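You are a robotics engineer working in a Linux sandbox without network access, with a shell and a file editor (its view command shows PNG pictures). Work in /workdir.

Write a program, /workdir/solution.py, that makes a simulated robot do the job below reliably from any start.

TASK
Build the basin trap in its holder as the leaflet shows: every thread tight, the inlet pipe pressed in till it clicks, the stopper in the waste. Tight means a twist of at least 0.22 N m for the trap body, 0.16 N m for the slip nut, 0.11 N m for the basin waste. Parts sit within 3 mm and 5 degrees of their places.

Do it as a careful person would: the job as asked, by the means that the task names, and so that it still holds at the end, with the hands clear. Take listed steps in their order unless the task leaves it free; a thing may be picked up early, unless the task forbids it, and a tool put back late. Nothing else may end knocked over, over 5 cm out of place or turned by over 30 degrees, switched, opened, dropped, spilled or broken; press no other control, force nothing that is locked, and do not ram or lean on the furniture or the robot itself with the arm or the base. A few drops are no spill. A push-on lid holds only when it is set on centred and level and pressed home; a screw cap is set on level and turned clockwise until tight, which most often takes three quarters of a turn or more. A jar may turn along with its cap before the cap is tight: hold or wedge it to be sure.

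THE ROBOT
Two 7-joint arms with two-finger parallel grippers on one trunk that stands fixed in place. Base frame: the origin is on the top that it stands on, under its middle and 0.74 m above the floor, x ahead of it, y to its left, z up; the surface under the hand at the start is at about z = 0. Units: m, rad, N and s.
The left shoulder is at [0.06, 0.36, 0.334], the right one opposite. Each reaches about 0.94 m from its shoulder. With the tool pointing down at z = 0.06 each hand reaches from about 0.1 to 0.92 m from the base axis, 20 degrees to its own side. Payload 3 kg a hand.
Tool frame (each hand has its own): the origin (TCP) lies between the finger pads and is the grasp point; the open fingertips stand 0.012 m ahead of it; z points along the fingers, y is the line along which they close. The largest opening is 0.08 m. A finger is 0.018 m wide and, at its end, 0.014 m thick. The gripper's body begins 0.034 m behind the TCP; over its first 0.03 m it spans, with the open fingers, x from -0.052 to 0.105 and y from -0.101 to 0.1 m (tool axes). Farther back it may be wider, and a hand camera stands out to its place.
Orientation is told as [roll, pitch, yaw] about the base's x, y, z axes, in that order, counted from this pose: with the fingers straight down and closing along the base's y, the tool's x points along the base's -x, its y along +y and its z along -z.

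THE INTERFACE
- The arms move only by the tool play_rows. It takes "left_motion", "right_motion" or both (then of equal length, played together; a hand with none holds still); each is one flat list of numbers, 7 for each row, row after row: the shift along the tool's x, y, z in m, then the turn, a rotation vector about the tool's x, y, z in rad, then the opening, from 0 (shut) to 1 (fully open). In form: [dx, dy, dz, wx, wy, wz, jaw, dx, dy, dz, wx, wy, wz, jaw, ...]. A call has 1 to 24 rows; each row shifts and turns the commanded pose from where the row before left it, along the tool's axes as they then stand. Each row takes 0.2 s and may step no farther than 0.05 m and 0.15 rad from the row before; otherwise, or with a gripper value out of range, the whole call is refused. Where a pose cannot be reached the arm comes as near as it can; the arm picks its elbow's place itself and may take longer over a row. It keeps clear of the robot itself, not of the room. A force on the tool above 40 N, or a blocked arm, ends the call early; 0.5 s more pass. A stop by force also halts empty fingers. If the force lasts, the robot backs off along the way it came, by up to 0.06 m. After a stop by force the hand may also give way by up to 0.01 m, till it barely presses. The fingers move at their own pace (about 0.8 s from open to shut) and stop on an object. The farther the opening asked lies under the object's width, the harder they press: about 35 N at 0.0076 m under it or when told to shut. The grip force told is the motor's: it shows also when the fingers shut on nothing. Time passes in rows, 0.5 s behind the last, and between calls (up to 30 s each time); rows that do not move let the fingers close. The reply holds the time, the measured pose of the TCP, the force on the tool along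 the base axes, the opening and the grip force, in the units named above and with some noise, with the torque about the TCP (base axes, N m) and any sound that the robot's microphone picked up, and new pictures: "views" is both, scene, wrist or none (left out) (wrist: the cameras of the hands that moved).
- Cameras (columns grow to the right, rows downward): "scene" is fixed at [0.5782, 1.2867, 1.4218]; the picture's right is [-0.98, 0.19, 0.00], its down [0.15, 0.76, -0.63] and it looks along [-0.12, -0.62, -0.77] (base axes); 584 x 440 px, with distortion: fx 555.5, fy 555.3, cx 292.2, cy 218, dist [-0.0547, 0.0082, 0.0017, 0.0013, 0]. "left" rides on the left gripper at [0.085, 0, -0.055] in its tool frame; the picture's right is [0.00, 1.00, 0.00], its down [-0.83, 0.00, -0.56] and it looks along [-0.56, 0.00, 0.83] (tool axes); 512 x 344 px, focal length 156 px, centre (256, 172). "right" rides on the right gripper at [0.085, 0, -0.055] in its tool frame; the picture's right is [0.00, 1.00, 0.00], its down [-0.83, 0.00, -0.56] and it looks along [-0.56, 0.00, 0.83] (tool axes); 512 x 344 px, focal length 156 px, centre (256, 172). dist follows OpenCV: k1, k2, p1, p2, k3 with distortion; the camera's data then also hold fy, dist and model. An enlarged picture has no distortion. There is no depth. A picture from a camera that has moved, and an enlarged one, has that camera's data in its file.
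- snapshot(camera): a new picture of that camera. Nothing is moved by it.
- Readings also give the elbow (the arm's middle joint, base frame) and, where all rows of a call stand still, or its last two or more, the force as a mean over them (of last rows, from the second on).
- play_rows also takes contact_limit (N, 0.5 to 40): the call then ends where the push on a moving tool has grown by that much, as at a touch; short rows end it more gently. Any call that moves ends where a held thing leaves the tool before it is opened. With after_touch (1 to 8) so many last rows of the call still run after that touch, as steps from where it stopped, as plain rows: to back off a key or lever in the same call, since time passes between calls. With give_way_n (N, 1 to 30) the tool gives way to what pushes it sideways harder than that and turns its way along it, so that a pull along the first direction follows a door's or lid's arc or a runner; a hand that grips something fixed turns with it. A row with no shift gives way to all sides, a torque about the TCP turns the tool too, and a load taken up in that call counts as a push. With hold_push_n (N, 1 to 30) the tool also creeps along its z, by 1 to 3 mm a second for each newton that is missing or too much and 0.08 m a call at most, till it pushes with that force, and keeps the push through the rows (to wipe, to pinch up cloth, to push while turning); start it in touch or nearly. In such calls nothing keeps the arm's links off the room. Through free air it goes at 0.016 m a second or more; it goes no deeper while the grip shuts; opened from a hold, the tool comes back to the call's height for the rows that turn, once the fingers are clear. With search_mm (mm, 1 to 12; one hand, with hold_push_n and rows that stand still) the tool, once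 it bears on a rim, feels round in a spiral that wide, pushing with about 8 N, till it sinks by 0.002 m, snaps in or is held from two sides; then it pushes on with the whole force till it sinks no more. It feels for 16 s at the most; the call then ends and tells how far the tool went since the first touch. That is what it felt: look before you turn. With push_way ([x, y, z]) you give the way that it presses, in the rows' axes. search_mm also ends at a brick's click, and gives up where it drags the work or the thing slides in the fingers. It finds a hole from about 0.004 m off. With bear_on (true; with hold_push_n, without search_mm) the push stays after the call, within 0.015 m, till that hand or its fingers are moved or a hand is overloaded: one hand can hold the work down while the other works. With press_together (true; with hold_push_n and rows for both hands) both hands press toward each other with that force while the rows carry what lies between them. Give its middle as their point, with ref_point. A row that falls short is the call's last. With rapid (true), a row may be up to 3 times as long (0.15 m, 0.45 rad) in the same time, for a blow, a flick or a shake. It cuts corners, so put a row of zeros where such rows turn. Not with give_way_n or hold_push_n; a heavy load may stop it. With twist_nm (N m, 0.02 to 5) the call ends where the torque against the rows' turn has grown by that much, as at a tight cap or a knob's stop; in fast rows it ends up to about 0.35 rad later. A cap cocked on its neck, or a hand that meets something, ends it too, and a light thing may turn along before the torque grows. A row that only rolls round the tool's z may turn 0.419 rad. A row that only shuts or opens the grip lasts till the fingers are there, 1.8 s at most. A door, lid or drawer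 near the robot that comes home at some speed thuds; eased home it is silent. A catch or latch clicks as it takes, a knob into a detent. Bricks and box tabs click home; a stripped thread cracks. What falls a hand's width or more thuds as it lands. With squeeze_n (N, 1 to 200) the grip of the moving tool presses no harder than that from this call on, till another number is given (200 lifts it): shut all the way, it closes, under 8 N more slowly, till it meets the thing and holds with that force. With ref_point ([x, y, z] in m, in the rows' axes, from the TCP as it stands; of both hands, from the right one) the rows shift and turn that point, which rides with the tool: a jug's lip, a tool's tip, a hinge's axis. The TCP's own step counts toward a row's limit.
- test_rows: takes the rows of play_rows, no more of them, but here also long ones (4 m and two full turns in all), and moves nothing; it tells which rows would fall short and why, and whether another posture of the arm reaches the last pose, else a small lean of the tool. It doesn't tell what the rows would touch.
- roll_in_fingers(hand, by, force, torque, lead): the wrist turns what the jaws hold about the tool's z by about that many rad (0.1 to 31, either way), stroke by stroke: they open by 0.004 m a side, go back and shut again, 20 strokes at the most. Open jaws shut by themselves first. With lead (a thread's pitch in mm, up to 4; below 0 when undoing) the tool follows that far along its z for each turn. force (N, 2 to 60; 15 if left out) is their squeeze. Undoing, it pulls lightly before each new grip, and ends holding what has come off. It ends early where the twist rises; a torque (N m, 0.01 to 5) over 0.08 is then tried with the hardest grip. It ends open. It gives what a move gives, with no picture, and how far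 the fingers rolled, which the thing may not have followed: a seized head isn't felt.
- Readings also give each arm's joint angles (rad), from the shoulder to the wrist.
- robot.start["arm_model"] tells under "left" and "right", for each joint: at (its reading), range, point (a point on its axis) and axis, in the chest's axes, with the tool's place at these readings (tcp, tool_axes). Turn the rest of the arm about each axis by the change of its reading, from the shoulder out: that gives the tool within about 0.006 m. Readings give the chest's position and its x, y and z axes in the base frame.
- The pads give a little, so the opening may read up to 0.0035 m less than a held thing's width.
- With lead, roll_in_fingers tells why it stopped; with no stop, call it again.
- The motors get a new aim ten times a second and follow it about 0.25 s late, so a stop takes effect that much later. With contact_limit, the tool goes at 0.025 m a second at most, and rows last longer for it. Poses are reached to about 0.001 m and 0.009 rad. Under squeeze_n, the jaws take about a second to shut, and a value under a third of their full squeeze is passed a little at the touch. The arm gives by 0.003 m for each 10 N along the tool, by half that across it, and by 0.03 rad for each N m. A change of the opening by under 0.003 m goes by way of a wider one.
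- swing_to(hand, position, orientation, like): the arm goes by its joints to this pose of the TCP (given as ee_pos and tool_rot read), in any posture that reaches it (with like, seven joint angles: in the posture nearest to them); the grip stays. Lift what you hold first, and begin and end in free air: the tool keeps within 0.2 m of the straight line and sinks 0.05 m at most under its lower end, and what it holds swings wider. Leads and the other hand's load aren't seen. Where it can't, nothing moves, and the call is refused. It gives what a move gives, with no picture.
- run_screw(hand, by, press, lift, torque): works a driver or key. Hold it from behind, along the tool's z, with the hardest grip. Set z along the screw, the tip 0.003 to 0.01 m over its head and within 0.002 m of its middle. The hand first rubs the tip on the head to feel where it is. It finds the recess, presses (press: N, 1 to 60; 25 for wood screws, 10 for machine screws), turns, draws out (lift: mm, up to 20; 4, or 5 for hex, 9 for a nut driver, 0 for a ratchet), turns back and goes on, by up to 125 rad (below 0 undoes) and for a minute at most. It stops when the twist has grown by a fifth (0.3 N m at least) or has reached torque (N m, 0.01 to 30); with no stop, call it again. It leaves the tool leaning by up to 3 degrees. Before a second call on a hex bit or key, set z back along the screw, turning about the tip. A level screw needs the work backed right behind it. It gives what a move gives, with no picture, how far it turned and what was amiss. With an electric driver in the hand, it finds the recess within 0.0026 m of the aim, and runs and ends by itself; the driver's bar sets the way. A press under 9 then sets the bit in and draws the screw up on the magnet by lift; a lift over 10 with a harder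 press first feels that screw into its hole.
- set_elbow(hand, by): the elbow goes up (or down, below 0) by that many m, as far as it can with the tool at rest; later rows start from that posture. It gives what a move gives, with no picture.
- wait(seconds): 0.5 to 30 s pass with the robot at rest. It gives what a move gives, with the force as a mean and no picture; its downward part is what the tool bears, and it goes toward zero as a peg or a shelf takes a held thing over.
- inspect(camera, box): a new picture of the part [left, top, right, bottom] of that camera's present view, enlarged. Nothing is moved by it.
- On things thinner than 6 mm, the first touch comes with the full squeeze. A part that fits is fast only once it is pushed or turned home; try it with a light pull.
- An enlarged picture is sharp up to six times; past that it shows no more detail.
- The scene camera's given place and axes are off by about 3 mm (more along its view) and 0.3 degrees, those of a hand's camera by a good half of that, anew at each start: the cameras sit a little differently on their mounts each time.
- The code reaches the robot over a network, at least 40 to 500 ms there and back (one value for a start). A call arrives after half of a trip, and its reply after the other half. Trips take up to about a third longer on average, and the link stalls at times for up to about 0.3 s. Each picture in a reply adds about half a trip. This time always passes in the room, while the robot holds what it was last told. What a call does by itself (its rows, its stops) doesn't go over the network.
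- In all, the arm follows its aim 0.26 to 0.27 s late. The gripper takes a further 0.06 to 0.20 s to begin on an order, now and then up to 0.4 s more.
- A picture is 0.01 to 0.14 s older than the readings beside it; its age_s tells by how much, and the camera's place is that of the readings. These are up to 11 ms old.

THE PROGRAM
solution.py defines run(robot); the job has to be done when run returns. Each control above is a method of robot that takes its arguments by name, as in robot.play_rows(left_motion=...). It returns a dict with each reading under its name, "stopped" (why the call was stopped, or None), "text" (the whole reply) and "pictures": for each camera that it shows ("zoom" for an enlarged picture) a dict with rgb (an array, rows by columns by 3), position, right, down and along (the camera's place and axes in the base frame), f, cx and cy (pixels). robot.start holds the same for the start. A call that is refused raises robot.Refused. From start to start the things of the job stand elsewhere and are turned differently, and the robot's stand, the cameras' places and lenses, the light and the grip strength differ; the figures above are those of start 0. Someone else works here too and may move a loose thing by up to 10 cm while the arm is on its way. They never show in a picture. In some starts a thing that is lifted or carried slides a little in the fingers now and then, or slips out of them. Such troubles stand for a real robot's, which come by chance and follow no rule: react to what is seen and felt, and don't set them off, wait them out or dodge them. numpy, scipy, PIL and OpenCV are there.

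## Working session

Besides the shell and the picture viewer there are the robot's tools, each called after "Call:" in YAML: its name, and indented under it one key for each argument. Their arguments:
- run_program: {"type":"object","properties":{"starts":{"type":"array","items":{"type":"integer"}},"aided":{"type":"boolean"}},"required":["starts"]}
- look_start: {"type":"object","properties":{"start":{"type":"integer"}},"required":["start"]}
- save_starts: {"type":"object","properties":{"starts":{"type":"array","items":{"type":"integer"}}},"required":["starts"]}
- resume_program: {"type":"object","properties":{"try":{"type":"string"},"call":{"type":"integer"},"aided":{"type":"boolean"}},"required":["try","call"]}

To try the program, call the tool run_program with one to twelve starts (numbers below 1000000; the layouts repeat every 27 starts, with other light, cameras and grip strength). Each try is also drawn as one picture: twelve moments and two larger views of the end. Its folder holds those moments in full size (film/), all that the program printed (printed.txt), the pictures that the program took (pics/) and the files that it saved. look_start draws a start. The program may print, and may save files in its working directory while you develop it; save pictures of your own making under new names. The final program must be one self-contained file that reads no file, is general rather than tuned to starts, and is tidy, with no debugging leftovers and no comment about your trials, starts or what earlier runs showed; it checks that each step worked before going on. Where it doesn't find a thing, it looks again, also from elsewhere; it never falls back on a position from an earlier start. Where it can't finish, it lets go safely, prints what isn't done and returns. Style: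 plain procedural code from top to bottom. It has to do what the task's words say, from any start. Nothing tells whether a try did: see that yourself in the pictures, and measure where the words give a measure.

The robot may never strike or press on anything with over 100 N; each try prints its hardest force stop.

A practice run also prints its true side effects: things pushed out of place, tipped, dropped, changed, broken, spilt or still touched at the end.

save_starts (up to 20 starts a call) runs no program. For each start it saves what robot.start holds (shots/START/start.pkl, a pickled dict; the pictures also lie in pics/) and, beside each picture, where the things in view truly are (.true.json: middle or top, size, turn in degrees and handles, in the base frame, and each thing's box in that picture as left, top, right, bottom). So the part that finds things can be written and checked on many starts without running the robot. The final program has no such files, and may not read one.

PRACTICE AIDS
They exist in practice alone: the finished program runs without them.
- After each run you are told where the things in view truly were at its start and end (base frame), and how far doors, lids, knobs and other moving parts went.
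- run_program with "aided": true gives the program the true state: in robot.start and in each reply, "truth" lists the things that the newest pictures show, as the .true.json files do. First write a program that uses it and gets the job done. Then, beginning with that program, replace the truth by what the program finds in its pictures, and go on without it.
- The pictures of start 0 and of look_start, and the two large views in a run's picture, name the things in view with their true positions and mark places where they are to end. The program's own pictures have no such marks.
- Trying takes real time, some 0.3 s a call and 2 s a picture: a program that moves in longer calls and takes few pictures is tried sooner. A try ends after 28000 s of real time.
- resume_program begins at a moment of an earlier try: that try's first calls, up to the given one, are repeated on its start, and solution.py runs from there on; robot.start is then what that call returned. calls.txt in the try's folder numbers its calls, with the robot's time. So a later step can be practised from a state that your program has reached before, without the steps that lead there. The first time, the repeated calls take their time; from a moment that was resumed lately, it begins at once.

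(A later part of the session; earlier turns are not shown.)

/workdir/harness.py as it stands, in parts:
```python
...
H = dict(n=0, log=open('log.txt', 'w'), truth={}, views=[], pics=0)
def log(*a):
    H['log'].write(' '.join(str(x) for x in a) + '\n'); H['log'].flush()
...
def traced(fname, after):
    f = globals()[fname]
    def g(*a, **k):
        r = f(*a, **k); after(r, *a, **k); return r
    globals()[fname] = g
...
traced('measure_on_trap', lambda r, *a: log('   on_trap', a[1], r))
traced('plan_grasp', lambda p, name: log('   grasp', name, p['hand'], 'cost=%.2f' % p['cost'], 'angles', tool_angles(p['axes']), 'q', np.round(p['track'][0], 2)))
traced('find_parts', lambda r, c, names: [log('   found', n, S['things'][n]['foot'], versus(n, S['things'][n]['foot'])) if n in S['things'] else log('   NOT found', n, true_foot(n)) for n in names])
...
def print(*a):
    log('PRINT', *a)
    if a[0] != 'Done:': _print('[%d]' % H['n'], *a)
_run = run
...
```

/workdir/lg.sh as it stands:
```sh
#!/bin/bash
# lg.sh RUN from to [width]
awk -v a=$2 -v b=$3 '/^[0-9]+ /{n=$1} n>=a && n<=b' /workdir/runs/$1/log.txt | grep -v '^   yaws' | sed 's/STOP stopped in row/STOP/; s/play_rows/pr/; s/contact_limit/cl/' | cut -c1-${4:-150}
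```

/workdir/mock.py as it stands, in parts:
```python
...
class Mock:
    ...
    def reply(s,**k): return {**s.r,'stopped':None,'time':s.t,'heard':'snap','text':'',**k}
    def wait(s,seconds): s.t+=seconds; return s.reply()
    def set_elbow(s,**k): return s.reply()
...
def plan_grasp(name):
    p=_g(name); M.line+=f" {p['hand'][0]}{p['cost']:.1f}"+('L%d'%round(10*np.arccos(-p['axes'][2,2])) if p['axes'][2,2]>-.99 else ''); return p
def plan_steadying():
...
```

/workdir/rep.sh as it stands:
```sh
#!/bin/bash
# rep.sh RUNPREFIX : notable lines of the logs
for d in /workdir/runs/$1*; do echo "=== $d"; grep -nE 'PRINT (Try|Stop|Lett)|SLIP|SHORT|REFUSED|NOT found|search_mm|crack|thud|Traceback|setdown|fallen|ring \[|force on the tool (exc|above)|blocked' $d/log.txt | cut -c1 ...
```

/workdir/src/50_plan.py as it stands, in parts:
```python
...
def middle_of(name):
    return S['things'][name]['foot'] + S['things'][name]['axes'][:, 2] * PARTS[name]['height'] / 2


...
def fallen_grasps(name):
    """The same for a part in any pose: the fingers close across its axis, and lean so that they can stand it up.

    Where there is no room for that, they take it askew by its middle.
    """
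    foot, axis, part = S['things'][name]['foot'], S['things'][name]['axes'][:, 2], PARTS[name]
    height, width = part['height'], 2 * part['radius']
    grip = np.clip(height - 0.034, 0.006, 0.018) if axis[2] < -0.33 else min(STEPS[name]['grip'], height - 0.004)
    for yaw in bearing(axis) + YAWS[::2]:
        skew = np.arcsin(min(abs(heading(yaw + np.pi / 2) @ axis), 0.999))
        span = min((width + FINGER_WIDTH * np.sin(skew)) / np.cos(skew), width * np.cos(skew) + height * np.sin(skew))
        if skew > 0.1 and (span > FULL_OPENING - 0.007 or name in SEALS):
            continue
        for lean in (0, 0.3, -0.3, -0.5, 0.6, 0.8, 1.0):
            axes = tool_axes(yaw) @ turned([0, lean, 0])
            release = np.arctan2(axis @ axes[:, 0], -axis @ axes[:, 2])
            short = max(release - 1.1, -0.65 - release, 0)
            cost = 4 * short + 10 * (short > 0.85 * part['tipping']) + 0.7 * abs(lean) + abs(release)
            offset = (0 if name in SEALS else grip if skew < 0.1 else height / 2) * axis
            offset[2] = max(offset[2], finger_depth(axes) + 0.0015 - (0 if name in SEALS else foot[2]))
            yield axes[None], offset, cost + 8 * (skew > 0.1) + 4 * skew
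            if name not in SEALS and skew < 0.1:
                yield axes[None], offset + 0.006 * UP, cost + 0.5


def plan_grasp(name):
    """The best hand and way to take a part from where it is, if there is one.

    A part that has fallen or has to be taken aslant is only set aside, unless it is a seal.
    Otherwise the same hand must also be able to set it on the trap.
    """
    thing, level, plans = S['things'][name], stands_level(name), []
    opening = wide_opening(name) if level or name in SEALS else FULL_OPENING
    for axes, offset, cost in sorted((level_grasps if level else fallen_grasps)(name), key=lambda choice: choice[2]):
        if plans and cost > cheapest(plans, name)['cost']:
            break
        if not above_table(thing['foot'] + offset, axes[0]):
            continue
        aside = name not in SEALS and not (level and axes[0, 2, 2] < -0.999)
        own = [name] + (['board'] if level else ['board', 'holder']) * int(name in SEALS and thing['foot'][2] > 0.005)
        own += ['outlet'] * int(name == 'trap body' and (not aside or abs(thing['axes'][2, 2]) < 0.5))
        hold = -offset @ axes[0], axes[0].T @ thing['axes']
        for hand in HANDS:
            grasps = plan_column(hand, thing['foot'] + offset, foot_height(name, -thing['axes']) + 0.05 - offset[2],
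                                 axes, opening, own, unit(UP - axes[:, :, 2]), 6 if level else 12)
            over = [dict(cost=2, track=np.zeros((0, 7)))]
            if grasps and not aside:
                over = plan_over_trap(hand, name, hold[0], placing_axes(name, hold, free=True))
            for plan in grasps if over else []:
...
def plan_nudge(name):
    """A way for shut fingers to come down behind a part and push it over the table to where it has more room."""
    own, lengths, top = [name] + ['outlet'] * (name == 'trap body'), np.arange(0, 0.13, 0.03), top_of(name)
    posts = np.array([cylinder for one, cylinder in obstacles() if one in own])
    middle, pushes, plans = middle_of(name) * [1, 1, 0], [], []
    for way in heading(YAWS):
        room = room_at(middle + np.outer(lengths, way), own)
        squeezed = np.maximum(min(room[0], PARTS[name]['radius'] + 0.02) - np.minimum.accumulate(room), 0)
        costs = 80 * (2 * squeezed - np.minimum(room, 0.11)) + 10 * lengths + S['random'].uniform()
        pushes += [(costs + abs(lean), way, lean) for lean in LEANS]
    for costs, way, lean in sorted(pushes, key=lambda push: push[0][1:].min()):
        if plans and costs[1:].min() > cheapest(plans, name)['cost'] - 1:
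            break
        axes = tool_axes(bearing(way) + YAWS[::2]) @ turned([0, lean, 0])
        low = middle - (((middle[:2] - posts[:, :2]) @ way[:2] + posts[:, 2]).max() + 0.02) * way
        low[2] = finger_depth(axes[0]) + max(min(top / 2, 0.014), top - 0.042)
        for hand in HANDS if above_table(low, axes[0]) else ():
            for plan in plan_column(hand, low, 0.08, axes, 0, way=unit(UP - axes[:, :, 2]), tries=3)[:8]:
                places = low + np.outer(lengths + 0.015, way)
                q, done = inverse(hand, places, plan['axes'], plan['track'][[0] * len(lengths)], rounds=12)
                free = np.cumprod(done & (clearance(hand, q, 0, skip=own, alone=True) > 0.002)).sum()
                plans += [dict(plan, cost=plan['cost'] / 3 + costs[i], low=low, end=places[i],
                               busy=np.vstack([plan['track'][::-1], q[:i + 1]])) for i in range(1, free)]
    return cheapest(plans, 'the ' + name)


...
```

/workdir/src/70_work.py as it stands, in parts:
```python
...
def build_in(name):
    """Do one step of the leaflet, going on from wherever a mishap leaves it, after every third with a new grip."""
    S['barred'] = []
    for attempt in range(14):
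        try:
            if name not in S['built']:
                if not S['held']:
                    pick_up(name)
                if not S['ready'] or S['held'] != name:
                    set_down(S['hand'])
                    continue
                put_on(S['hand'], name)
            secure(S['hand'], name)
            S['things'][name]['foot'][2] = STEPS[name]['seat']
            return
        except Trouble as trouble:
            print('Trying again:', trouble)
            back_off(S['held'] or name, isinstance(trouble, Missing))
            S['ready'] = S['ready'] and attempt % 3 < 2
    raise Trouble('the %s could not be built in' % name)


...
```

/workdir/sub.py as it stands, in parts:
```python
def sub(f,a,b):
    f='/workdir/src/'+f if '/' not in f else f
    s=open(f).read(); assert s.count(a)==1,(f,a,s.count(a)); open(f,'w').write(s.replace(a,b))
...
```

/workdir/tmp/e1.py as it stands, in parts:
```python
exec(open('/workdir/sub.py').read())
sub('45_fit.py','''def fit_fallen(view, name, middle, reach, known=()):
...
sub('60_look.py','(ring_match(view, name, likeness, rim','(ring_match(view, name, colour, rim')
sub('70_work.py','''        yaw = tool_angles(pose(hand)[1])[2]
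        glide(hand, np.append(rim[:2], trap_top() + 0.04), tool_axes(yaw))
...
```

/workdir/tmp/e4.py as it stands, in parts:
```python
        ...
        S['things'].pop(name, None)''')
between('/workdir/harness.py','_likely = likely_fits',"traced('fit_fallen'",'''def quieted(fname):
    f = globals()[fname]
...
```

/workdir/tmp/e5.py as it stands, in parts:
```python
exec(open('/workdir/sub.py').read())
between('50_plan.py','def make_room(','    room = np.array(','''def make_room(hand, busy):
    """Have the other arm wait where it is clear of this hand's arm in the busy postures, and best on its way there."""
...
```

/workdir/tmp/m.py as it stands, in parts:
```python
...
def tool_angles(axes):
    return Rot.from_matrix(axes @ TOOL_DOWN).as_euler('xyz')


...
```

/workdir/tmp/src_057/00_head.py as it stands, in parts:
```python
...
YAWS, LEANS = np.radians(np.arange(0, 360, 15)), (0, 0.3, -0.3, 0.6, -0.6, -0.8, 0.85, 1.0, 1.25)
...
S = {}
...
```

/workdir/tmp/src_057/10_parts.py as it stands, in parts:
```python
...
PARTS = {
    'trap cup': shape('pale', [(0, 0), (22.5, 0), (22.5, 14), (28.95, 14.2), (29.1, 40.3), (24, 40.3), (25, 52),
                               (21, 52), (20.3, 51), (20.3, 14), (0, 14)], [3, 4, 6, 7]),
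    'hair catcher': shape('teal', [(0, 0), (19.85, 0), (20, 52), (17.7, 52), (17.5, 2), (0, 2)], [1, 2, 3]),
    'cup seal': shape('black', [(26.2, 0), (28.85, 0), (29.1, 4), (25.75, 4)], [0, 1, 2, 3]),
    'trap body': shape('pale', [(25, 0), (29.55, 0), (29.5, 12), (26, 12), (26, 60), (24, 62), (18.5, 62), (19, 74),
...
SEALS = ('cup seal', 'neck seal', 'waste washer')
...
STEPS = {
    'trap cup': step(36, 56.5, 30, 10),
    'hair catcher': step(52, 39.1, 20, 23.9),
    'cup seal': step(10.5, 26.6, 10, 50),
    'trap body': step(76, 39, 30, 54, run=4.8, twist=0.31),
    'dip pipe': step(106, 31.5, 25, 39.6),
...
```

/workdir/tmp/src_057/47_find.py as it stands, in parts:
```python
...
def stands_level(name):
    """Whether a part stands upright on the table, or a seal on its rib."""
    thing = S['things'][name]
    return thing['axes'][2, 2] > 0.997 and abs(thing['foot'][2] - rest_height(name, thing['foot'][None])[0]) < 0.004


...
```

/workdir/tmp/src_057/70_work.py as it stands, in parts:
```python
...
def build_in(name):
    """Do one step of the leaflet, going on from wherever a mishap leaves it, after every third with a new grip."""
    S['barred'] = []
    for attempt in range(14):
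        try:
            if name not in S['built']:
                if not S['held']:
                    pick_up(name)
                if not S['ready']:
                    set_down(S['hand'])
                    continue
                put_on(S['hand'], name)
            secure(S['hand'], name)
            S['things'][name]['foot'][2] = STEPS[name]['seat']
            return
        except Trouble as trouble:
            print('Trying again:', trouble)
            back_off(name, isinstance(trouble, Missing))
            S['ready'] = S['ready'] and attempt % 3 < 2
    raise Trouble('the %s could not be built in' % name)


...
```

```bash
cd /workdir; cat > tmp/ed.py <<'EOF'
exec(open('/workdir/sub.py').read())
sub('70_work.py', "                if not S['ready'] or S['held'] != name:\n", "                if not S['ready']:\n")
sub('50_plan.py', "        aside = name not in SEALS and not (level and axes[0, 2, 2] < -0.999)\n", "        aside = name not in SEALS and not (due and level and axes[0, 2, 2] < -0.999)\n")
sub('50_plan.py', "    thing, level, plans = S['things'][name], stands_level(name), []\n", "    thing, level, due, plans = S['things'][name], stands_level(name), name == list(STEPS)[len(S['built'])], []\n")
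sub('50_plan.py', "    A part that has fallen or has to be taken aslant is only set aside, unless it is a seal.", "    A part that is not yet due, has fallen or has to be taken aslant is only set aside, unless it is a seal.")
sub('50_plan.py', "(not aside or abs(thing['axes'][2, 2]) < 0.5)", "(not aside or abs(thing['axes'][2, 2]) < 0.7)")
sub('50_plan.py', "    grip = np.clip(height - 0.034, 0.006, 0.018) if axis[2] < -0.33 else min(STEPS[name]['grip'], height - 0.004)\n", "    upended = axis[2] < (-0.7 if name == 'trap body' else -0.33)\n    grip = np.clip(height - 0.034, 0.006, 0.018) if upended else min(STEPS[name]['grip'], height - 0.004)\n")
sub('50_plan.py', "        pushes += [(costs + abs(lean), way, lean) for lean in LEANS]\n", "        pushes += [(costs + abs(lean), way, lean) for lean in LEANS if room[1:].max() > min(room[0], 0.08)]\n")
EOF
python3 tmp/ed.py; awk 'length>120{print FILENAME": "FNR}' src/*.py; python3 - <<'EOF'
import glob
exec(''.join(open(f).read() for f in sorted(glob.glob('/workdir/src/*.py'))))
for k,p in PARTS.items(): print(k,np.degrees(p['lying']).round(),np.degrees(p['tipping']).round())
EOF
grep -ah "fallen .* TRUE {'c" runs/0[45]*/log.txt | sed -E "s/.*fallen ([a-z]+ [a-z]+) .*'tilt': ([0-9]+).*/\1 \2/" | sort | uniq -c | awk '{printf "%s %s:%s(%s) ", $2,$3,$4,$1}'; echo
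OMP_NUM_THREADS=1 python3 tmp/nud.py real | grep ^057;  OMP_NUM_THREADS=1 timeout 500 python3 tmp/nud.py 0 1 2 3 4 5 6 7 8 9 > tmp/o1.txt & OMP_NUM_THREADS=1 timeout 500 python3 tmp/nud.py 10 11 12 13 14 15 16 17 18 19 > tmp/o2.txt; wait; cat tmp/o1.txt tmp/o2.txt
```

```text
trap cup [66. 90.] 40.0
hair catcher [90.] 48.0
cup seal [] 86.0
trap body [ 94. 117.] 34.0
dip pipe [ 88. 100.] 12.0
neck seal [] 81.0
slip nut [90.] 57.0
inlet pipe [69. 90.] 24.0
waste washer [] 84.0
basin waste [73.] 38.0
waste stopper [133.] 51.0
basin waste:0(17) basin waste:180(6) basin waste:20(137) basin waste:73(94) basin waste:74(2) cup seal:180(2) dip pipe:0(8) dip pipe:88(42) hair catcher:0(8) hair catcher:180(4) hair catcher:90(5) inlet pipe:0(19) inlet pipe:180(2) inlet pipe:69(22) neck seal:45(4) neck seal:90(24) slip nut:0(11) slip nut:180(4) slip nut:90(12) slip nut:95(97) trap body:0(7) trap body:11(14) trap body:124(3) trap body:94(24) trap cup:0(15) trap cup:104(125) trap cup:60(2) trap cup:62(2) waste stopper:0(22) 
057_start0 (True, ' Nl[ 3. 12.]L0.3(2+3s) G5')
057_start4 (True, ' G9')
057_start9 (True, ' Nr[-5.  3.]L0.6(1+6s) A:pipe A:pipe G20')
057_start12 (True, ' A:pipe A:waste G18')
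1 trap body [0.33 0.15] True  Nr[ 5. -3.]L0.0(1+0s) G15
4 trap body [0.52 0.1 ] True  Nl[ -6. -10.]L0.3(1+6s) Nl[ -6. -10.]L0.0(1+1s) G20
7 trap body [0.37 0.29] True  Nr[10.  6.]L0.0(1+0s) G19
7 waste stopper [0.12 0.29] False  NO(7s)
8 dip pipe [ 0.39 -0.02] True  A:stopper Nl[-3. -1.]L0.3(2+5s) Nl[-10.  -6.]L0.3(2+5s) G27
9 hair catcher [0.16 0.41] False  NO(7s)
9 trap body [0.57 0.2 ] True  Nl[-9. -2.]L1.0(1+8s) G22
75 78 80
10 trap body [0.18 0.45] True  Nl[10. -6.]L1.0(1+0s) G14
10 waste stopper [ 0.07 -0.26] False  NO(6s)
14 trap cup [0.48 0.21] True  A:body G4
14 trap body [0.86 0.24] True  Nl[-4. -4.]L0.3(1+3s) G22
16 waste stopper [0.19 0.35] True  Nl[0. 9.]L1.0(3+6s) G32
17 dip pipe [ 0.25 -0.18] False  Nr[-10.  -6.]L0.6(2+6s) A:pipe Nl[-2. -3.]L0.0(2+4s) NO(5s)
17 inlet pipe [ 0.17 -0.25] False  Nl[-2. -3.]L0.6(3+5s) NO(4s)
17 basin waste [0.18 0.05] False  A:stopper NO(5s)
18 inlet pipe [0.19 0.37] False  NO(6s)
19 hair catcher [0.19 0.03] True  A:pipe G17
19 waste stopper [ 0.08 -0.02] False  NO(8s)
72 74 80
```

```bash
cd /workdir; cat > tmp/ed.py <<'EOF'
exec(open('/workdir/sub.py').read())
sub('50_plan.py', " for lean in LEANS if room[1:].max() > min(room[0], 0.08)]\n", " for lean in LEANS]\n")
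sub('/workdir/harness.py', "traced('plan_grasp', lambda p, name: log(", "traced('plan_nudge', lambda p, name: log('   NUDGE', name, p['hand'], p['low'], p['end'], tool_angles(p['axes']), 'mid', middle_of(name), 'axis', S['things'][name]['axes'][:, 2]))\ntraced('plan_grasp', lambda p, name: log('   grasp NONE', name) if not p else log(")
sub('/workdir/rep.sh', "|setdown|", "|setdown|NUDGE|NONE|")
EOF
python3 tmp/ed.py; cp exp_trap.py tmp/exp.py; cat >> tmp/exp.py <<'EOF'

_pg = plan_grasp
def plan_grasp(name):
    if name in S['fallen'] and name in H['force'] and not stands_level(name) or name == 'trap cup' and name in H['force']:
        H['force'].remove(name); log('   grasp NONE forced'); return None
    return _pg(name)
def experiment(robot, path):
    H['R'] = np.random.default_rng(int(robot.start['left_ee_pos'][0] * 1e4) + int(robot.start['pictures']['left']['rgb'].sum()) % 1000)
    H['throw'] = {'trap body', 'dip pipe', 'slip nut', 'inlet pipe', 'basin waste'}; H['force'] = set(STEPS)
    _run(robot)
EOF
./mk.sh; cat src/*.py mock.py > tmp/m.py; OMP_NUM_THREADS=1 python3 tmp/m.py 6 7 15 17
```

```text
6 t=223 cpu=7  r0.8 l10.6L12/t0c1 l1.1 l5.6 l1.4 ["trap body Stopped: 'left_mean force'. Not done: trap body, dip pipe, neck seal, slip nut, inlet pipe, waste washer, basin waste, waste stopper."]
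7 t=195 cpu=3  l1.1 l0.9 l5.1 l1.2 ["trap body Stopped: 'left_mean force'. Not done: trap body, dip pipe, neck seal, slip nut, inlet pipe, waste washer, basin waste, waste stopper."]
15 t=192 cpu=3  r0.7 l0.9 l11.0L8 l1.1 ["trap body Stopped: 'left_mean force'. Not done: trap body, dip pipe, neck seal, slip nut, inlet pipe, waste washer, basin waste, waste stopper."]
17 t=211 cpu=3  r0.8 l1.3 l4.9 l1.3 ["trap body Stopped: 'left_mean force'. Not done: trap body, dip pipe, neck seal, slip nut, inlet pipe, waste washer, basin waste, waste stopper."]
```

Call:
run_program:
  starts: [0,4,9,12]
  aided: true

```text
start 0: the program ran to its end; ended at 1604 s after 777 calls; force stops 0; side effects: none; picture: runs/060_start0/film.png
truly, at the start (base frame, m): trap cup middle [0.477, 0.272, 0.026], turned -36.0 degrees; hair catcher middle [0.583, 0.419, 0.026], turned -76.0 degrees; cup seal middle [0.449, 0.478, 0.02], turned -145.0 degrees; dip pipe middle [0.386, 0.016, 0.055], turned 174.0 degrees; neck seal middle [0.388, 0.435, 0.021], turned -145.0 degrees; waste washer middle [0.33, 0.395, 0.02], turned -145.0 degrees; trap body middle [0.677, 0.303, 0.037], turned -110.0 degrees; inlet pipe middle [0.059, 0.113, 0.024], turned 59.0 degrees; basin waste middle [0.064, -0.092, 0.019], turned -30.0 degrees; trap leaflet middle [0.528, -0.077, 0.133], turned -139.0 degrees; seal board middle [0.392, 0.438, 0.009], turned -145.0 degrees
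truly, at the end (base frame, m): trap cup middle [0.346, 0.148, 0.036], turned -15.0 degrees; dip pipe middle [0.346, 0.147, 0.095], turned 149.0 degrees; waste washer middle [0.347, 0.147, 0.171], turned 20.0 degrees; waste stopper middle [0.346, 0.147, 0.215], turned -6.0 degrees; trap body middle [0.337, 0.138, 0.091], turned -131.0 degrees; slip nut middle [0.346, 0.148, 0.13], turned 2.0 degrees; inlet pipe middle [0.346, 0.147, 0.158], turned 149.0 degrees; basin waste middle [0.346, 0.147, 0.191], turned 79.0 degrees; trap leaflet middle [0.528, -0.077, 0.133], turned -139.0 degrees; seal board middle [0.392, 0.438, 0.009], turned -145.0 degrees
[173] Trying again: thrown trap body
[218] Trying again: thrown dip pipe
[224] Trying again: the dip pipe is not on the trap
[391] Trying again: thrown slip nut
[404] Trying again: the slip nut is not home
[487] Trying again: thrown inlet pipe
[501] Trying again: the inlet pipe is not home
[643] Trying again: thrown basin waste
[655] Trying again: the basin waste has tipped over on the trap
calls 777 time 1603.9

start 4: the program ran to its end; ended at 1228 s after 639 calls; force stops 0; side effects: none; picture: runs/060_start4/film.png
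truly, at the start (base frame, m): trap cup middle [0.421, 0.164, 0.026], turned 29.0 degrees; hair catcher middle [0.435, 0.345, 0.026], turned 145.0 degrees; cup seal middle [0.308, 0.361, 0.02], turned -91.0 degrees; dip pipe middle [0.476, -0.215, 0.055], turned 15.0 degrees; neck seal middle [0.307, 0.286, 0.021], turned -91.0 degrees; waste washer middle [0.306, 0.216, 0.02], turned -91.0 degrees; waste stopper middle [0.191, -0.164, 0.014], turned 73.0 degrees; trap body middle [0.449, 0.491, 0.037], turned 88.0 degrees; slip nut middle [0.289, -0.073, 0.012], turned -95.0 degrees; inlet pipe middle [0.327, -0.167, 0.024], turned -111.0 degrees; basin waste middle [0.184, -0.037, 0.019], turned -168.0 degrees; seal board middle [0.307, 0.291, 0.009], turned -91.0 degrees; trap leaflet middle [0.648, 0.13, 0.133], turned -110.0 degrees
truly, at the end (base frame, m): trap cup middle [0.346, 0.104, 0.043], turned -11.0 degrees; cup seal middle [0.35, 0.119, 0.042], turned 163.0 degrees; dip pipe middle [0.362, 0.16, 0.037], turned -16.0 degrees; waste stopper middle [0.191, -0.164, 0.014], turned 73.0 degrees; trap body middle [0.361, 0.158, 0.05], turned 76.0 degrees; slip nut middle [0.371, 0.194, 0.033], turned 163.0 degrees; inlet pipe middle [0.379, 0.223, 0.031], turned 164.0 degrees; basin waste middle [0.389, 0.261, 0.029], turned 155.0 degrees; seal board middle [0.307, 0.291, 0.009], turned -91.0 degrees
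[183] Trying again: thrown trap body
[199] Trying again: the trap body is not home
[251] Trying again: thrown dip pipe
[257] Trying again: the dip pipe is not on the trap
[384] Trying again: thrown slip nut
[398] Trying again: the slip nut has tipped over on the trap
[469] Trying again: thrown inlet pipe
[483] Trying again: the inlet pipe is not home
[546] Trying again: thrown basin waste
[558] Trying again: the basin waste slipped from the fingers
[565] Trying again: the basin waste is not on the trap
[609] Trying again: no arm can reach the basin waste
[637] Trying again: no arm can reach the basin waste
[638] Trying again: no free way for the left arm
[638] Stopped: dev: too many tries. Not done: basin waste, waste stopper.
calls 639 time 1228.3

start 9: the program ran to its end; ended at 1588 s after 821 calls; force stops 0; side effects: none; picture: runs/060_start9/film.png
truly, at the start (base frame, m): trap cup middle [0.197, 0.065, 0.026], turned -43.0 degrees; hair catcher middle [0.34, 0.501, 0.026], turned -18.0 degrees; cup seal middle [0.306, 0.32, 0.02], turned -80.0 degrees; dip pipe middle [0.325, -0.125, 0.055], turned -84.0 degrees; neck seal middle [0.319, 0.246, 0.021], turned -80.0 degrees; waste washer middle [0.33, 0.177, 0.02], turned -80.0 degrees; waste stopper middle [0.164, 0.227, 0.014], turned 78.0 degrees; trap body middle [0.481, 0.302, 0.037], turned 80.0 degrees; slip nut middle [0.456, -0.071, 0.012], turned 53.0 degrees; inlet pipe middle [0.453, -0.199, 0.024], turned -72.0 degrees; basin waste middle [0.173, -0.106, 0.019], turned -32.0 degrees; trap leaflet middle [0.627, -0.031, 0.133], turned -97.0 degrees; seal board middle [0.318, 0.25, 0.009], turned -80.0 degrees
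truly, at the end (base frame, m): trap cup middle [0.34, 0.05, 0.036], turned -29.0 degrees; dip pipe middle [0.341, 0.051, 0.095], turned 23.0 degrees; waste stopper middle [0.164, 0.227, 0.014], turned 78.0 degrees; trap body middle [0.34, 0.037, 0.091], turned -92.0 degrees; slip nut middle [0.34, 0.05, 0.13], turned -134.0 degrees; inlet pipe middle [0.341, 0.051, 0.158], turned 94.0 degrees; basin waste middle [0.339, 0.046, 0.195], turned 8.0 degrees
[170] Trying again: thrown trap body
[176] Trying again: the trap body is not on the trap
[283] Trying again: thrown dip pipe
[301] Trying again: the dip pipe has tipped over on the trap
[382] Trying again: thrown slip nut
[388] Trying again: the slip nut is not on the trap
[489] Trying again: thrown inlet pipe
[495] Trying again: the inlet pipe is not on the trap
[651] Trying again: thrown basin waste
[657] Trying again: the basin waste is not on the trap
[790] Trying again: no arm can reach the basin waste
[793] Trying again: no free way for the left arm
[794] Trying again: no free way for the left arm
[820] Trying again: no arm can reach the basin waste
[820] Stopped: dev: too many tries. Not done: basin waste, waste stopper.
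calls 821 time 1587.7

start 12: the program ran to its end; ended at 1591 s after 802 calls; force stops 0; side effects: none; picture: runs/060_start12/film.png
truly, at the start (base frame, m): trap cup middle [0.599, 0.159, 0.026], turned 37.0 degrees; hair catcher middle [0.394, 0.096, 0.026], turned 41.0 degrees; cup seal middle [0.389, 0.411, 0.02], turned -104.0 degrees; dip pipe middle [0.061, -0.123, 0.055], turned -34.0 degrees; neck seal middle [0.371, 0.338, 0.021], turned -104.0 degrees; waste washer middle [0.354, 0.27, 0.02], turned -104.0 degrees; waste stopper middle [0.188, -0.001, 0.014], turned 65.0 degrees; trap body middle [0.458, 0.184, 0.037], turned 117.0 degrees; slip nut middle [0.169, 0.158, 0.012], turned -128.0 degrees; inlet pipe middle [0.18, -0.098, 0.024], turned -121.0 degrees; basin waste middle [0.272, -0.07, 0.019], turned 21.0 degrees; trap leaflet middle [0.49, -0.166, 0.133], turned -149.0 degrees; seal board middle [0.372, 0.343, 0.009], turned -104.0 degrees
truly, at the end (base frame, m): trap cup middle [0.275, 0.078, 0.036], turned 44.0 degrees; cup seal middle [0.276, 0.078, 0.052], turned -105.0 degrees; dip pipe middle [0.275, 0.077, 0.095], turned 79.0 degrees; waste stopper middle [0.275, 0.078, 0.215], turned 35.0 degrees; trap body middle [0.266, 0.069, 0.091], turned -134.0 degrees; slip nut middle [0.275, 0.078, 0.13], turned 109.0 degrees; inlet pipe middle [0.275, 0.077, 0.158], turned 54.0 degrees; basin waste middle [0.275, 0.077, 0.191], turned -142.0 degrees; trap leaflet middle [0.491, -0.166, 0.133], turned -149.0 degrees; seal board middle [0.372, 0.343, 0.009], turned -104.0 degrees
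[179] Trying again: thrown trap body
[185] Trying again: the trap body is not on the trap
[340] Trying again: thrown dip pipe
[352] Trying again: the dip pipe has tipped over on the trap
[451] Trying again: thrown slip nut
[465] Trying again: the slip nut is not home
[526] Trying again: thrown inlet pipe
[532] Trying again: the inlet pipe is not on the trap
[652] Trying again: thrown basin waste
[664] Trying again: the basin waste has tipped over on the trap
calls 802 time 1591.0
```

```bash
cd /workdir; sed -i "s/def wait(s,seconds): s.t+=seconds; return s.reply()/def wait(s,seconds): s.t+=seconds; return s.reply(**{h+'_mean force':[0,0,0] for h in HANDS})/; s/p=_g(name); M.line+=/p=_g(name); M.line+=' NONE' if not p else /" mock.py; ./lg.sh 060_start4 546 560 200 | grep -v "wait"; echo; ./lg.sh 060_start9 651 660 200 | grep -v "wait\|swing"; python3 vw.py 060_start9 653,655,657 3 0.9
```

```text
546 t=1001.6 pr l  x4 d=[11.8  2.6  3.2] w=-0.00 jaw=0.080 -> [0.3394 0.0499 0.2608] op=0.0794 F=[0.5, -0.2, -0.6]   
PRINT Trying again: thrown basin waste
547 t=1002.6 pr l  x2 d=[0. 0. 0.] w=0.00 jaw=0.080 -> [0.3395 0.0499 0.2609] op=0.0794 F=[-0.5, 0.3, 0.7]   
== secure left basin waste
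548 t=-1.0 inspect l {'box': [165, 105, 347, 227]}  pic#87   
   fit basin waste q=0.49 foot [0.3372 0.0495 0.1719] moved [-2.3  0.5 -6.6] tilt=0.317 err_mm=[-1.8  2.5 10.9] 
   tipped basin waste q=0.75 mid [0.3395 0.0475 0.1966] tilt 29
   on_trap basin waste 0.021495508200944397
   TRUE 548 basin waste 0.0215 tilt 29 {'centre': [0.339, 0.047, 0.196], 'tilt': 29}
549 t=1021.6 pr l  x7 d=[0. 0. 0.] w=-0.90 jaw=0.080 -> [0.3386 0.0494 0.2612] op=0.0794 F=[0.1, 0.7, 0.0]   
550 t=-1.0 inspect l {'box': [166, 104, 349, 227]}  pic#88   
   fit basin waste q=0.45 foot [0.3416 0.053  0.1751] moved [ 3.7  4.4 -1.9] tilt=0.303 err_mm=[ 2.6  6.  14.1] 
   tipped basin waste q=0.74 mid [0.3398 0.0478 0.1954] tilt 31
   on_trap basin waste 0.02167673975182162
   TRUE 550 basin waste 0.0217 tilt 31 {'centre': [0.339, 0.047, 0.196], 'tilt': 29}
551 t=1041.1 swing_to l   -> [0.3391 0.0408 0.2649] op=0.0794 F=[0.1, -0.2, 0.9]   
553 t=1043.1 pr l  x2 d=[0. 0. 0.] w=0.00 jaw=0.080 -> [0.3382 0.0406 0.265 ] op=0.0794 F=[-0.5, -0.2, 0.1]   
554 t=1045.2 pr l {'cl': 3} x2 d=[ 0.3  0.9 38. ] w=-0.00 jaw=0.080 -> [0.339  0.0416 0.2274] op=0.0794 F=[-0.5, 0.0, 0.3]   
555 t=1046.3 pr l {'cl': 3} x1 d=[-0.6  0.1 13.4] w=-0.00 jaw=0.080 -> [0.3393 0.0413 0.2136] op=0.0794 F=[0.0, 0.4, -0.1]   
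556 t=1047.2 pr l {'cl': 3} x1 d=[-0.4 -0.2  6.6] w=-0.00 jaw=0.080 -> [0.3388 0.0397 0.2075] op=0.0794 F=[-0.2, 0.7, 0.9]   
557 t=1049.1 pr l {'squeeze_n': 30} x2 d=[0. 0. 0.] w=0.00 jaw=0.000 -> [0.3388 0.0399 0.2076] op=0.0580 F=[-0.3, 0.2, -0.1]   
558 t=1051.4 pr SLIP basin waste [0.3399, 0.0394, 0.2408] thud
PRINT Trying again: the basin waste slipped from the fingers
559 t=1053.2 pr l  x2 d=[0. 0. 0.] w=0.00 jaw=0.080 -> [0.3399 0.0394 0.2407] op=0.0798 F=[0.2, -0.7, -0.8]   
560 t=1054.0 pr l  x1 d=[  0.   -0.  -15.1] w=0.00 jaw=0.080 -> [0.3407 0.0403 0.2558] op=0.0798 F=[-1.0, 0.6, 0.4]   
== secure left basin waste

651 t=1273.7 pr l  x3 d=[ 4.5 -1.   1.1] w=0.00 jaw=0.080 -> [0.3416 0.0495 0.2589] op=0.0796 F=[1.1, 0.6, 0.1]   
PRINT Trying again: thrown basin waste
652 t=1274.8 pr l  x2 d=[0. 0. 0.] w=0.00 jaw=0.080 -> [0.3415 0.0497 0.2589] op=0.0796 F=[-0.6, -0.3, 0.3]   
== secure left basin waste
653 t=-1.0 inspect l {'box': [160, 105, 347, 230]}  pic#108   
   fit basin waste q=0.33 foot [0.3387 0.0521 0.1681] moved [ 0.2  0.2 -0.9] tilt=0.004 err_mm=[-0.3  6.1 18.1] 
   tipped basin waste q=0.53 mid [0.332  0.0418 0.1885] tilt 147
   on_trap basin waste 0.047006087716609204
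   TRUE 653 basin waste 0.047 tilt 147 {'centre': [0.339, 0.046, 0.195], 'tilt': 57}
654 t=1294.0 pr l  x7 d=[0. 0. 0.] w=0.90 jaw=0.080 -> [0.3406 0.0497 0.258 ] op=0.0796 F=[-0.3, -0.4, -0.3]   
655 t=-1.0 inspect l {'box': [164, 108, 346, 230]}  pic#109   
   fit basin waste q=0.42 foot [0.3446 0.0534 0.1754] moved [2.1 3.9 3.9] tilt=0.294 err_mm=[ 5.6  7.4 25.4] 
   tipped basin waste q=0.63 mid [0.339  0.0449 0.1843] tilt 53
   on_trap basin waste 0.023297154321000043
   TRUE 655 basin waste 0.0233 tilt 53 {'centre': [0.339, 0.046, 0.195], 'tilt': 57}
656 t=1311.7 pr l  x7 d=[0. 0. 0.] w=0.90 jaw=0.080 -> [0.3404 0.0498 0.258 ] op=0.0796 F=[-0.4, 0.6, 0.0]   
657 t=-1.0 inspect l {'box': [162, 105, 349, 231]}  pic#110   
   fit basin waste q=0.32 foot [0.3426 0.0503 0.1686] moved [ 0.1 -0.2 -0.9] tilt=0.005 err_mm=[ 3.6  4.3 18.6] 
   tipped basin waste q=0.56 mid [0.3355 0.0422 0.1897] tilt 66
   on_trap basin waste 0.03569870003170719
   TRUE 657 basin waste 0.0357 tilt 66 {'centre': [0.339, 0.046, 0.195], 'tilt': 57}
PRINT Trying again: the basin waste is not on the trap
658 t=1328.7 pr l  x2 d=[0. 0. 0.] w=0.00 jaw=0.080 -> [0.3404 0.0498 0.2581] op=0.0796 F=[0.5, 0.4, 0.5]   
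659 t=1329.5 pr l  x1 d=[ 0.  -0.  -5.5] w=0.00 jaw=0.080 -> [0.3402 0.05   0.2639] op=0.0796 F=[0.4, 0.8, -0.8]   
```

View /workdir/tmp/a.png

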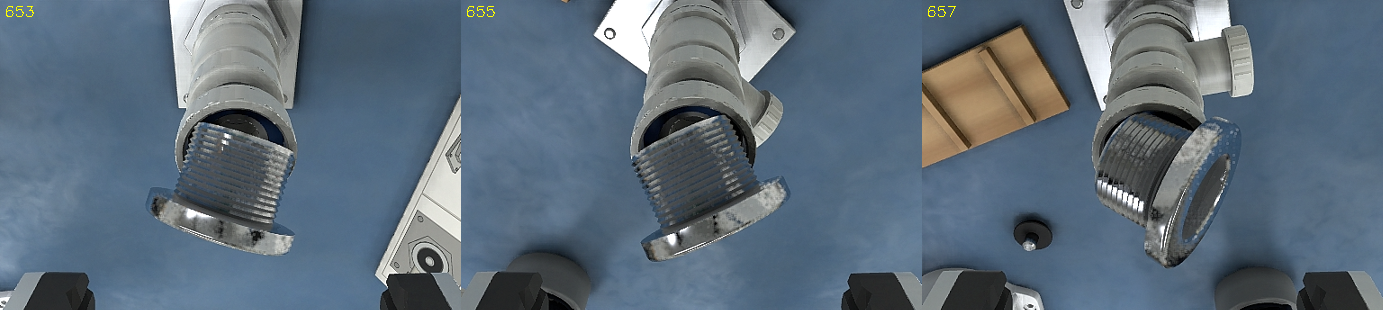

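```bash
cd /workdir; python3 vw.py 060_start4 548,550,561 3 0.9; ./lg.sh 060_start4 558 562 260; grep -a "^558\|^557" runs/060_start4/calls.txt | cut -c1-300; ./rep.sh 060_start 150 | grep -A3 NUDGE | cut -c1-200 | head -70
```

```text
558 t=1051.4 pr SLIP basin waste [0.3399, 0.0394, 0.2408] thud
PRINT Trying again: the basin waste slipped from the fingers
559 t=1053.2 pr l  x2 d=[0. 0. 0.] w=0.00 jaw=0.080 -> [0.3399 0.0394 0.2407] op=0.0798 F=[0.2, -0.7, -0.8]   
560 t=1054.0 pr l  x1 d=[  0.   -0.  -15.1] w=0.00 jaw=0.080 -> [0.3407 0.0403 0.2558] op=0.0798 F=[-1.0, 0.6, 0.4]   
== secure left basin waste
561 t=-1.0 inspect l {'box': [152, 92, 353, 227]}  pic#89   
   fit basin waste q=0.05 foot [0.3384 0.0515 0.1806] moved [-0.  -0.   0.1] tilt=0.001 err_mm=[ -50.6 -207.5  187.6] 
   tipped basin waste q=0.30 mid [0.3481 0.071  0.1837] tilt 98
   on_trap basin waste None
   TRUE 561 basin waste None tilt 0 {'centre': [0.389, 0.259, 0.03], 'tilt': 95}
562 t=1072.7 pr l  x7 d=[0. 0. 0.] w=-0.90 jaw=0.080 -> [0.3398 0.0397 0.2552] op=0.0798 F=[0.3, -0.3, 0.3]   
557 1049.1 s play_rows
558 1051.4 s play_rows
82:   NUDGE trap cup left [0.4655 0.2183 0.026 ] [0.4772 0.2618 0.026 ] [ 0.      0.     -1.8326] mid [0.4782 0.2658 0.026 ] axis [0. 0. 1.]
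105:   fallen trap cup q=0.97 mid [0.4825 0.2989 0.0261] axis [-0.  0.  1.] TRUE {'centre': [0.483, 0.298, 0.026], 'size': [0.058, 0.058, 0.052], 'yaw
112:   fallen trap cup q=0.98 mid [0.4824 0.2988 0.0263] axis [-0.    0.01  1.  ] TRUE {'centre': [0.483, 0.298, 0.026], 'size': [0.058, 0.058, 0.052]
240:PRINT Trying again: thrown trap body
--
62:   NUDGE trap cup left [0.5993 0.1086 0.026 ] [0.5993 0.2436 0.026 ] [ 0.      0.     -1.5708] mid [0.5993 0.1577 0.026 ] axis [0. 0. 1.]
82:   fallen trap cup q=0.97 mid [0.5969 0.2793 0.0255] axis [-0.01 -0.01  1.  ] TRUE {'centre': [0.598, 0.279, 0.026], 'size': [0.058, 0.058, 0.052],
89:   fallen trap cup q=0.98 mid [0.5972 0.2791 0.0257] axis [0.   0.01 1.  ] TRUE {'centre': [0.598, 0.279, 0.026], 'size': [0.058, 0.058, 0.052], 'y
191:   ring [-0.5    0.866  0.   ] 0.32
--
324:   NUDGE trap body right [0.1308 0.0484 0.0325] [0.1424 0.005  0.0325] [0.    0.85  1.309] mid [ 0.1498 -0.0223  0.028 ] axis [-0.1751  0.9826 -0.
350:   fallen trap body q=0.76 mid [ 0.1543 -0.0303  0.0248] axis [ 0.2  -0.96 -0.19] TRUE {'centre': [0.167, -0.028, 0.03], 'size': [0.086, 0.059, 0.
366:   fallen trap body q=0.79 mid [ 0.1534 -0.0302  0.0289] axis [ 0.2  -0.97 -0.11] TRUE {'centre': [0.167, -0.028, 0.03], 'size': [0.086, 0.059, 0.
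376:   setdown [0.54   0.3366 0.0053] tilt=0.18 cost=1.37 angles [-0.0013  1.4894  1.5696]
--
808:   NUDGE inlet pipe right [ 0.4933 -0.0114  0.0281] [ 0.4544 -0.0339  0.0281] [0.     0.3    1.5708] mid [ 0.4485 -0.0373  0.0247] axis [-0.7589  
827:   fallen inlet pipe q=0.91 mid [ 0.4215 -0.0428  0.0263] axis [-0.53  0.85  0.01] TRUE {'centre': [0.423, -0.043, 0.024], 'size': [0.05, 0.05, 0.
835:   fallen inlet pipe q=0.76 mid [ 0.4229 -0.0415  0.0251] axis [-0.53  0.85 -0.01] TRUE {'centre': [0.423, -0.043, 0.024], 'size': [0.05, 0.05, 0.
844:   setdown [0.495  0.192  0.0016] tilt=0.13 cost=2.76 angles [-0.0001  1.1535 -1.5709]
--
60:   NUDGE trap cup left [0.4217 0.117  0.026 ] [0.4217 0.222  0.026 ] [ 0.      0.     -1.5708] mid [0.4217 0.1661 0.026 ] axis [0. 0. 1.]
81:   fallen trap cup q=0.96 mid [0.4247 0.2584 0.0259] axis [-0. -0.  1.] TRUE {'centre': [0.425, 0.259, 0.026], 'size': [0.058, 0.058, 0.052], 'yaw'
89:   fallen trap cup q=0.94 mid [0.4256 0.2593 0.0263] axis [0. 0. 1.] TRUE {'centre': [0.425, 0.259, 0.026], 'size': [0.058, 0.058, 0.052], 'yaw': 2
194:   ring [0.2588 0.9659 0.    ] 0.45
--
412:   NUDGE dip pipe right [0.1916 0.2808 0.0281] [0.1722 0.2083 0.0281] [ 0.     -0.3     2.3562] mid [0.175  0.2188 0.0285] axis [-0.7019  0.7009 -
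441:   fallen dip pipe q=0.89 mid [0.1444 0.1905 0.0187] axis [ 0.68 -0.74  0.06] TRUE {'centre': [0.145, 0.191, 0.018], 'size': [0.039, 0.039, 0.11],
449:   fallen dip pipe q=0.77 mid [0.1442 0.1912 0.0179] axis [ 0.68 -0.73  0.04] TRUE {'centre': [0.145, 0.191, 0.018], 'size': [0.039, 0.039, 0.11],
458:   setdown [0.195 0.135 0.   ] tilt=0.00 cost=1.12 angles [0.0012 1.2171 1.048 ]
--
937:   NUDGE basin waste left [0.365  0.1932 0.0305] [0.4025 0.2581 0.0305] [ 0.     0.3   -2.618] mid [0.3921 0.2401 0.0252] axis [-0.7014  0.6459  0
953:   fallen basin waste q=0.45 mid [0.3642 0.1567 0.0389] axis [-0.26 -0.04  0.96] TRUE {'centre': [0.389, 0.261, 0.029], 'size': [0.058, 0.058, 0.0
956:   fallen basin waste q=0.45 mid [0.3914 0.2468 0.041 ] axis [-0.46  0.83  0.31] TRUE {'centre': [0.389, 0.261, 0.029], 'size': [0.058, 0.058, 0.0
959:   fallen basin waste q=0.51 mid [0.341  0.138  0.0234] axis [0.23 0.01 0.97] TRUE {'centre': [0.389, 0.261, 0.029], 'size': [0.058, 0.058, 0.037]
--
60:   NUDGE trap cup left [0.1967 0.0188 0.0281] [0.1967 0.0938 0.0281] [ 0.      0.3    -1.0472] mid [0.1967 0.0679 0.026 ] axis [0. 0. 1.]
82:   fallen trap cup q=0.97 mid [0.1797 0.1295 0.0258] axis [ 0.   -0.01  1.  ] TRUE {'centre': [0.179, 0.129, 0.026], 'size': [0.058, 0.058, 0.052],
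94:   fallen trap cup q=0.93 mid [0.1793 0.1287 0.0258] axis [ 0. -0.  1.] TRUE {'centre': [0.179, 0.129, 0.026], 'size': [0.058, 0.058, 0.052], 'yaw'
237:PRINT Trying again: thrown trap body
--
608:   NUDGE slip nut right [ 0.4901 -0.0267  0.029 ] [ 0.4784 -0.0702  0.029 ] [0.     0.6    2.3562] mid [ 0.4778 -0.0725  0.0255] axis [-0.0617 -0.
628:   fallen slip nut q=0.96 mid [ 0.4757 -0.0797  0.0254] axis [-0.03  1.    0.  ] TRUE {'centre': [0.475, -0.08, 0.024], 'size': [0.05, 0.05, 0.023
636:   fallen slip nut q=0.89 mid [ 0.4758 -0.0789  0.0271] axis [-0.03  1.    0.01] TRUE {'centre': [0.475, -0.08, 0.024], 'size': [0.05, 0.05, 0.023
645:   setdown [ 0.4565 -0.4219  0.0139] tilt=0.60 cost=0.77 angles [-0.026  -0.3558  2.8762]
--
777:   NUDGE inlet pipe right [0.3557 0.1253 0.029 ] [0.3992 0.137  0.029 ] [0.     0.6    2.3562] mid [0.3997 0.1371 0.0269] axis [-0.0714 -0.1716 -0
797:   fallen inlet pipe q=0.86 mid [0.4107 0.1407 0.0242] axis [-0.06  0.04 -1.  ] TRUE {'centre': [0.409, 0.142, 0.024], 'size': [0.05, 0.05, 0.048]
804:   fallen inlet pipe q=0.87 mid [0.4103 0.1416 0.0239] axis [-0.04  0.01 -1.  ] TRUE {'centre': [0.409, 0.142, 0.024], 'size': [0.05, 0.05, 0.048]
813:   setdown [0.442  0.3838 0.0312] tilt=1.70 cost=3.36 angles [-0.001   0.9792 -2.8782]
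--
1028:   NUDGE basin waste left [ 0.4347 -0.0056  0.0311] [ 0.3393 -0.1011  0.0311] [ 0.      0.6    -0.2618] mid [ 0.3964 -0.0439  0.0249] axis [ 0.21
1049:   fallen basin waste q=0.66 mid [0.181  0.1497 0.0244] axis [-0.84 -0.44  0.3 ] TRUE {'centre': [0.339, 0.046, 0.195], 'size': [0.058, 0.058, 0.
1063:   fallen basin waste q=0.02 mid [0.1706 0.1605 0.0246] axis [-0.85 -0.42  0.3 ] TRUE {'centre': [0.339, 0.046, 0.195], 'size': [0.058, 0.058, 0.
1075:   fallen basin waste q=0.49 mid [0.0512 0.2782 0.0258] axis [0.18 0.92 0.36] TRUE {'centre': [0.339, 0.046, 0.195], 'size': [0.058, 0.058, 0.037
```

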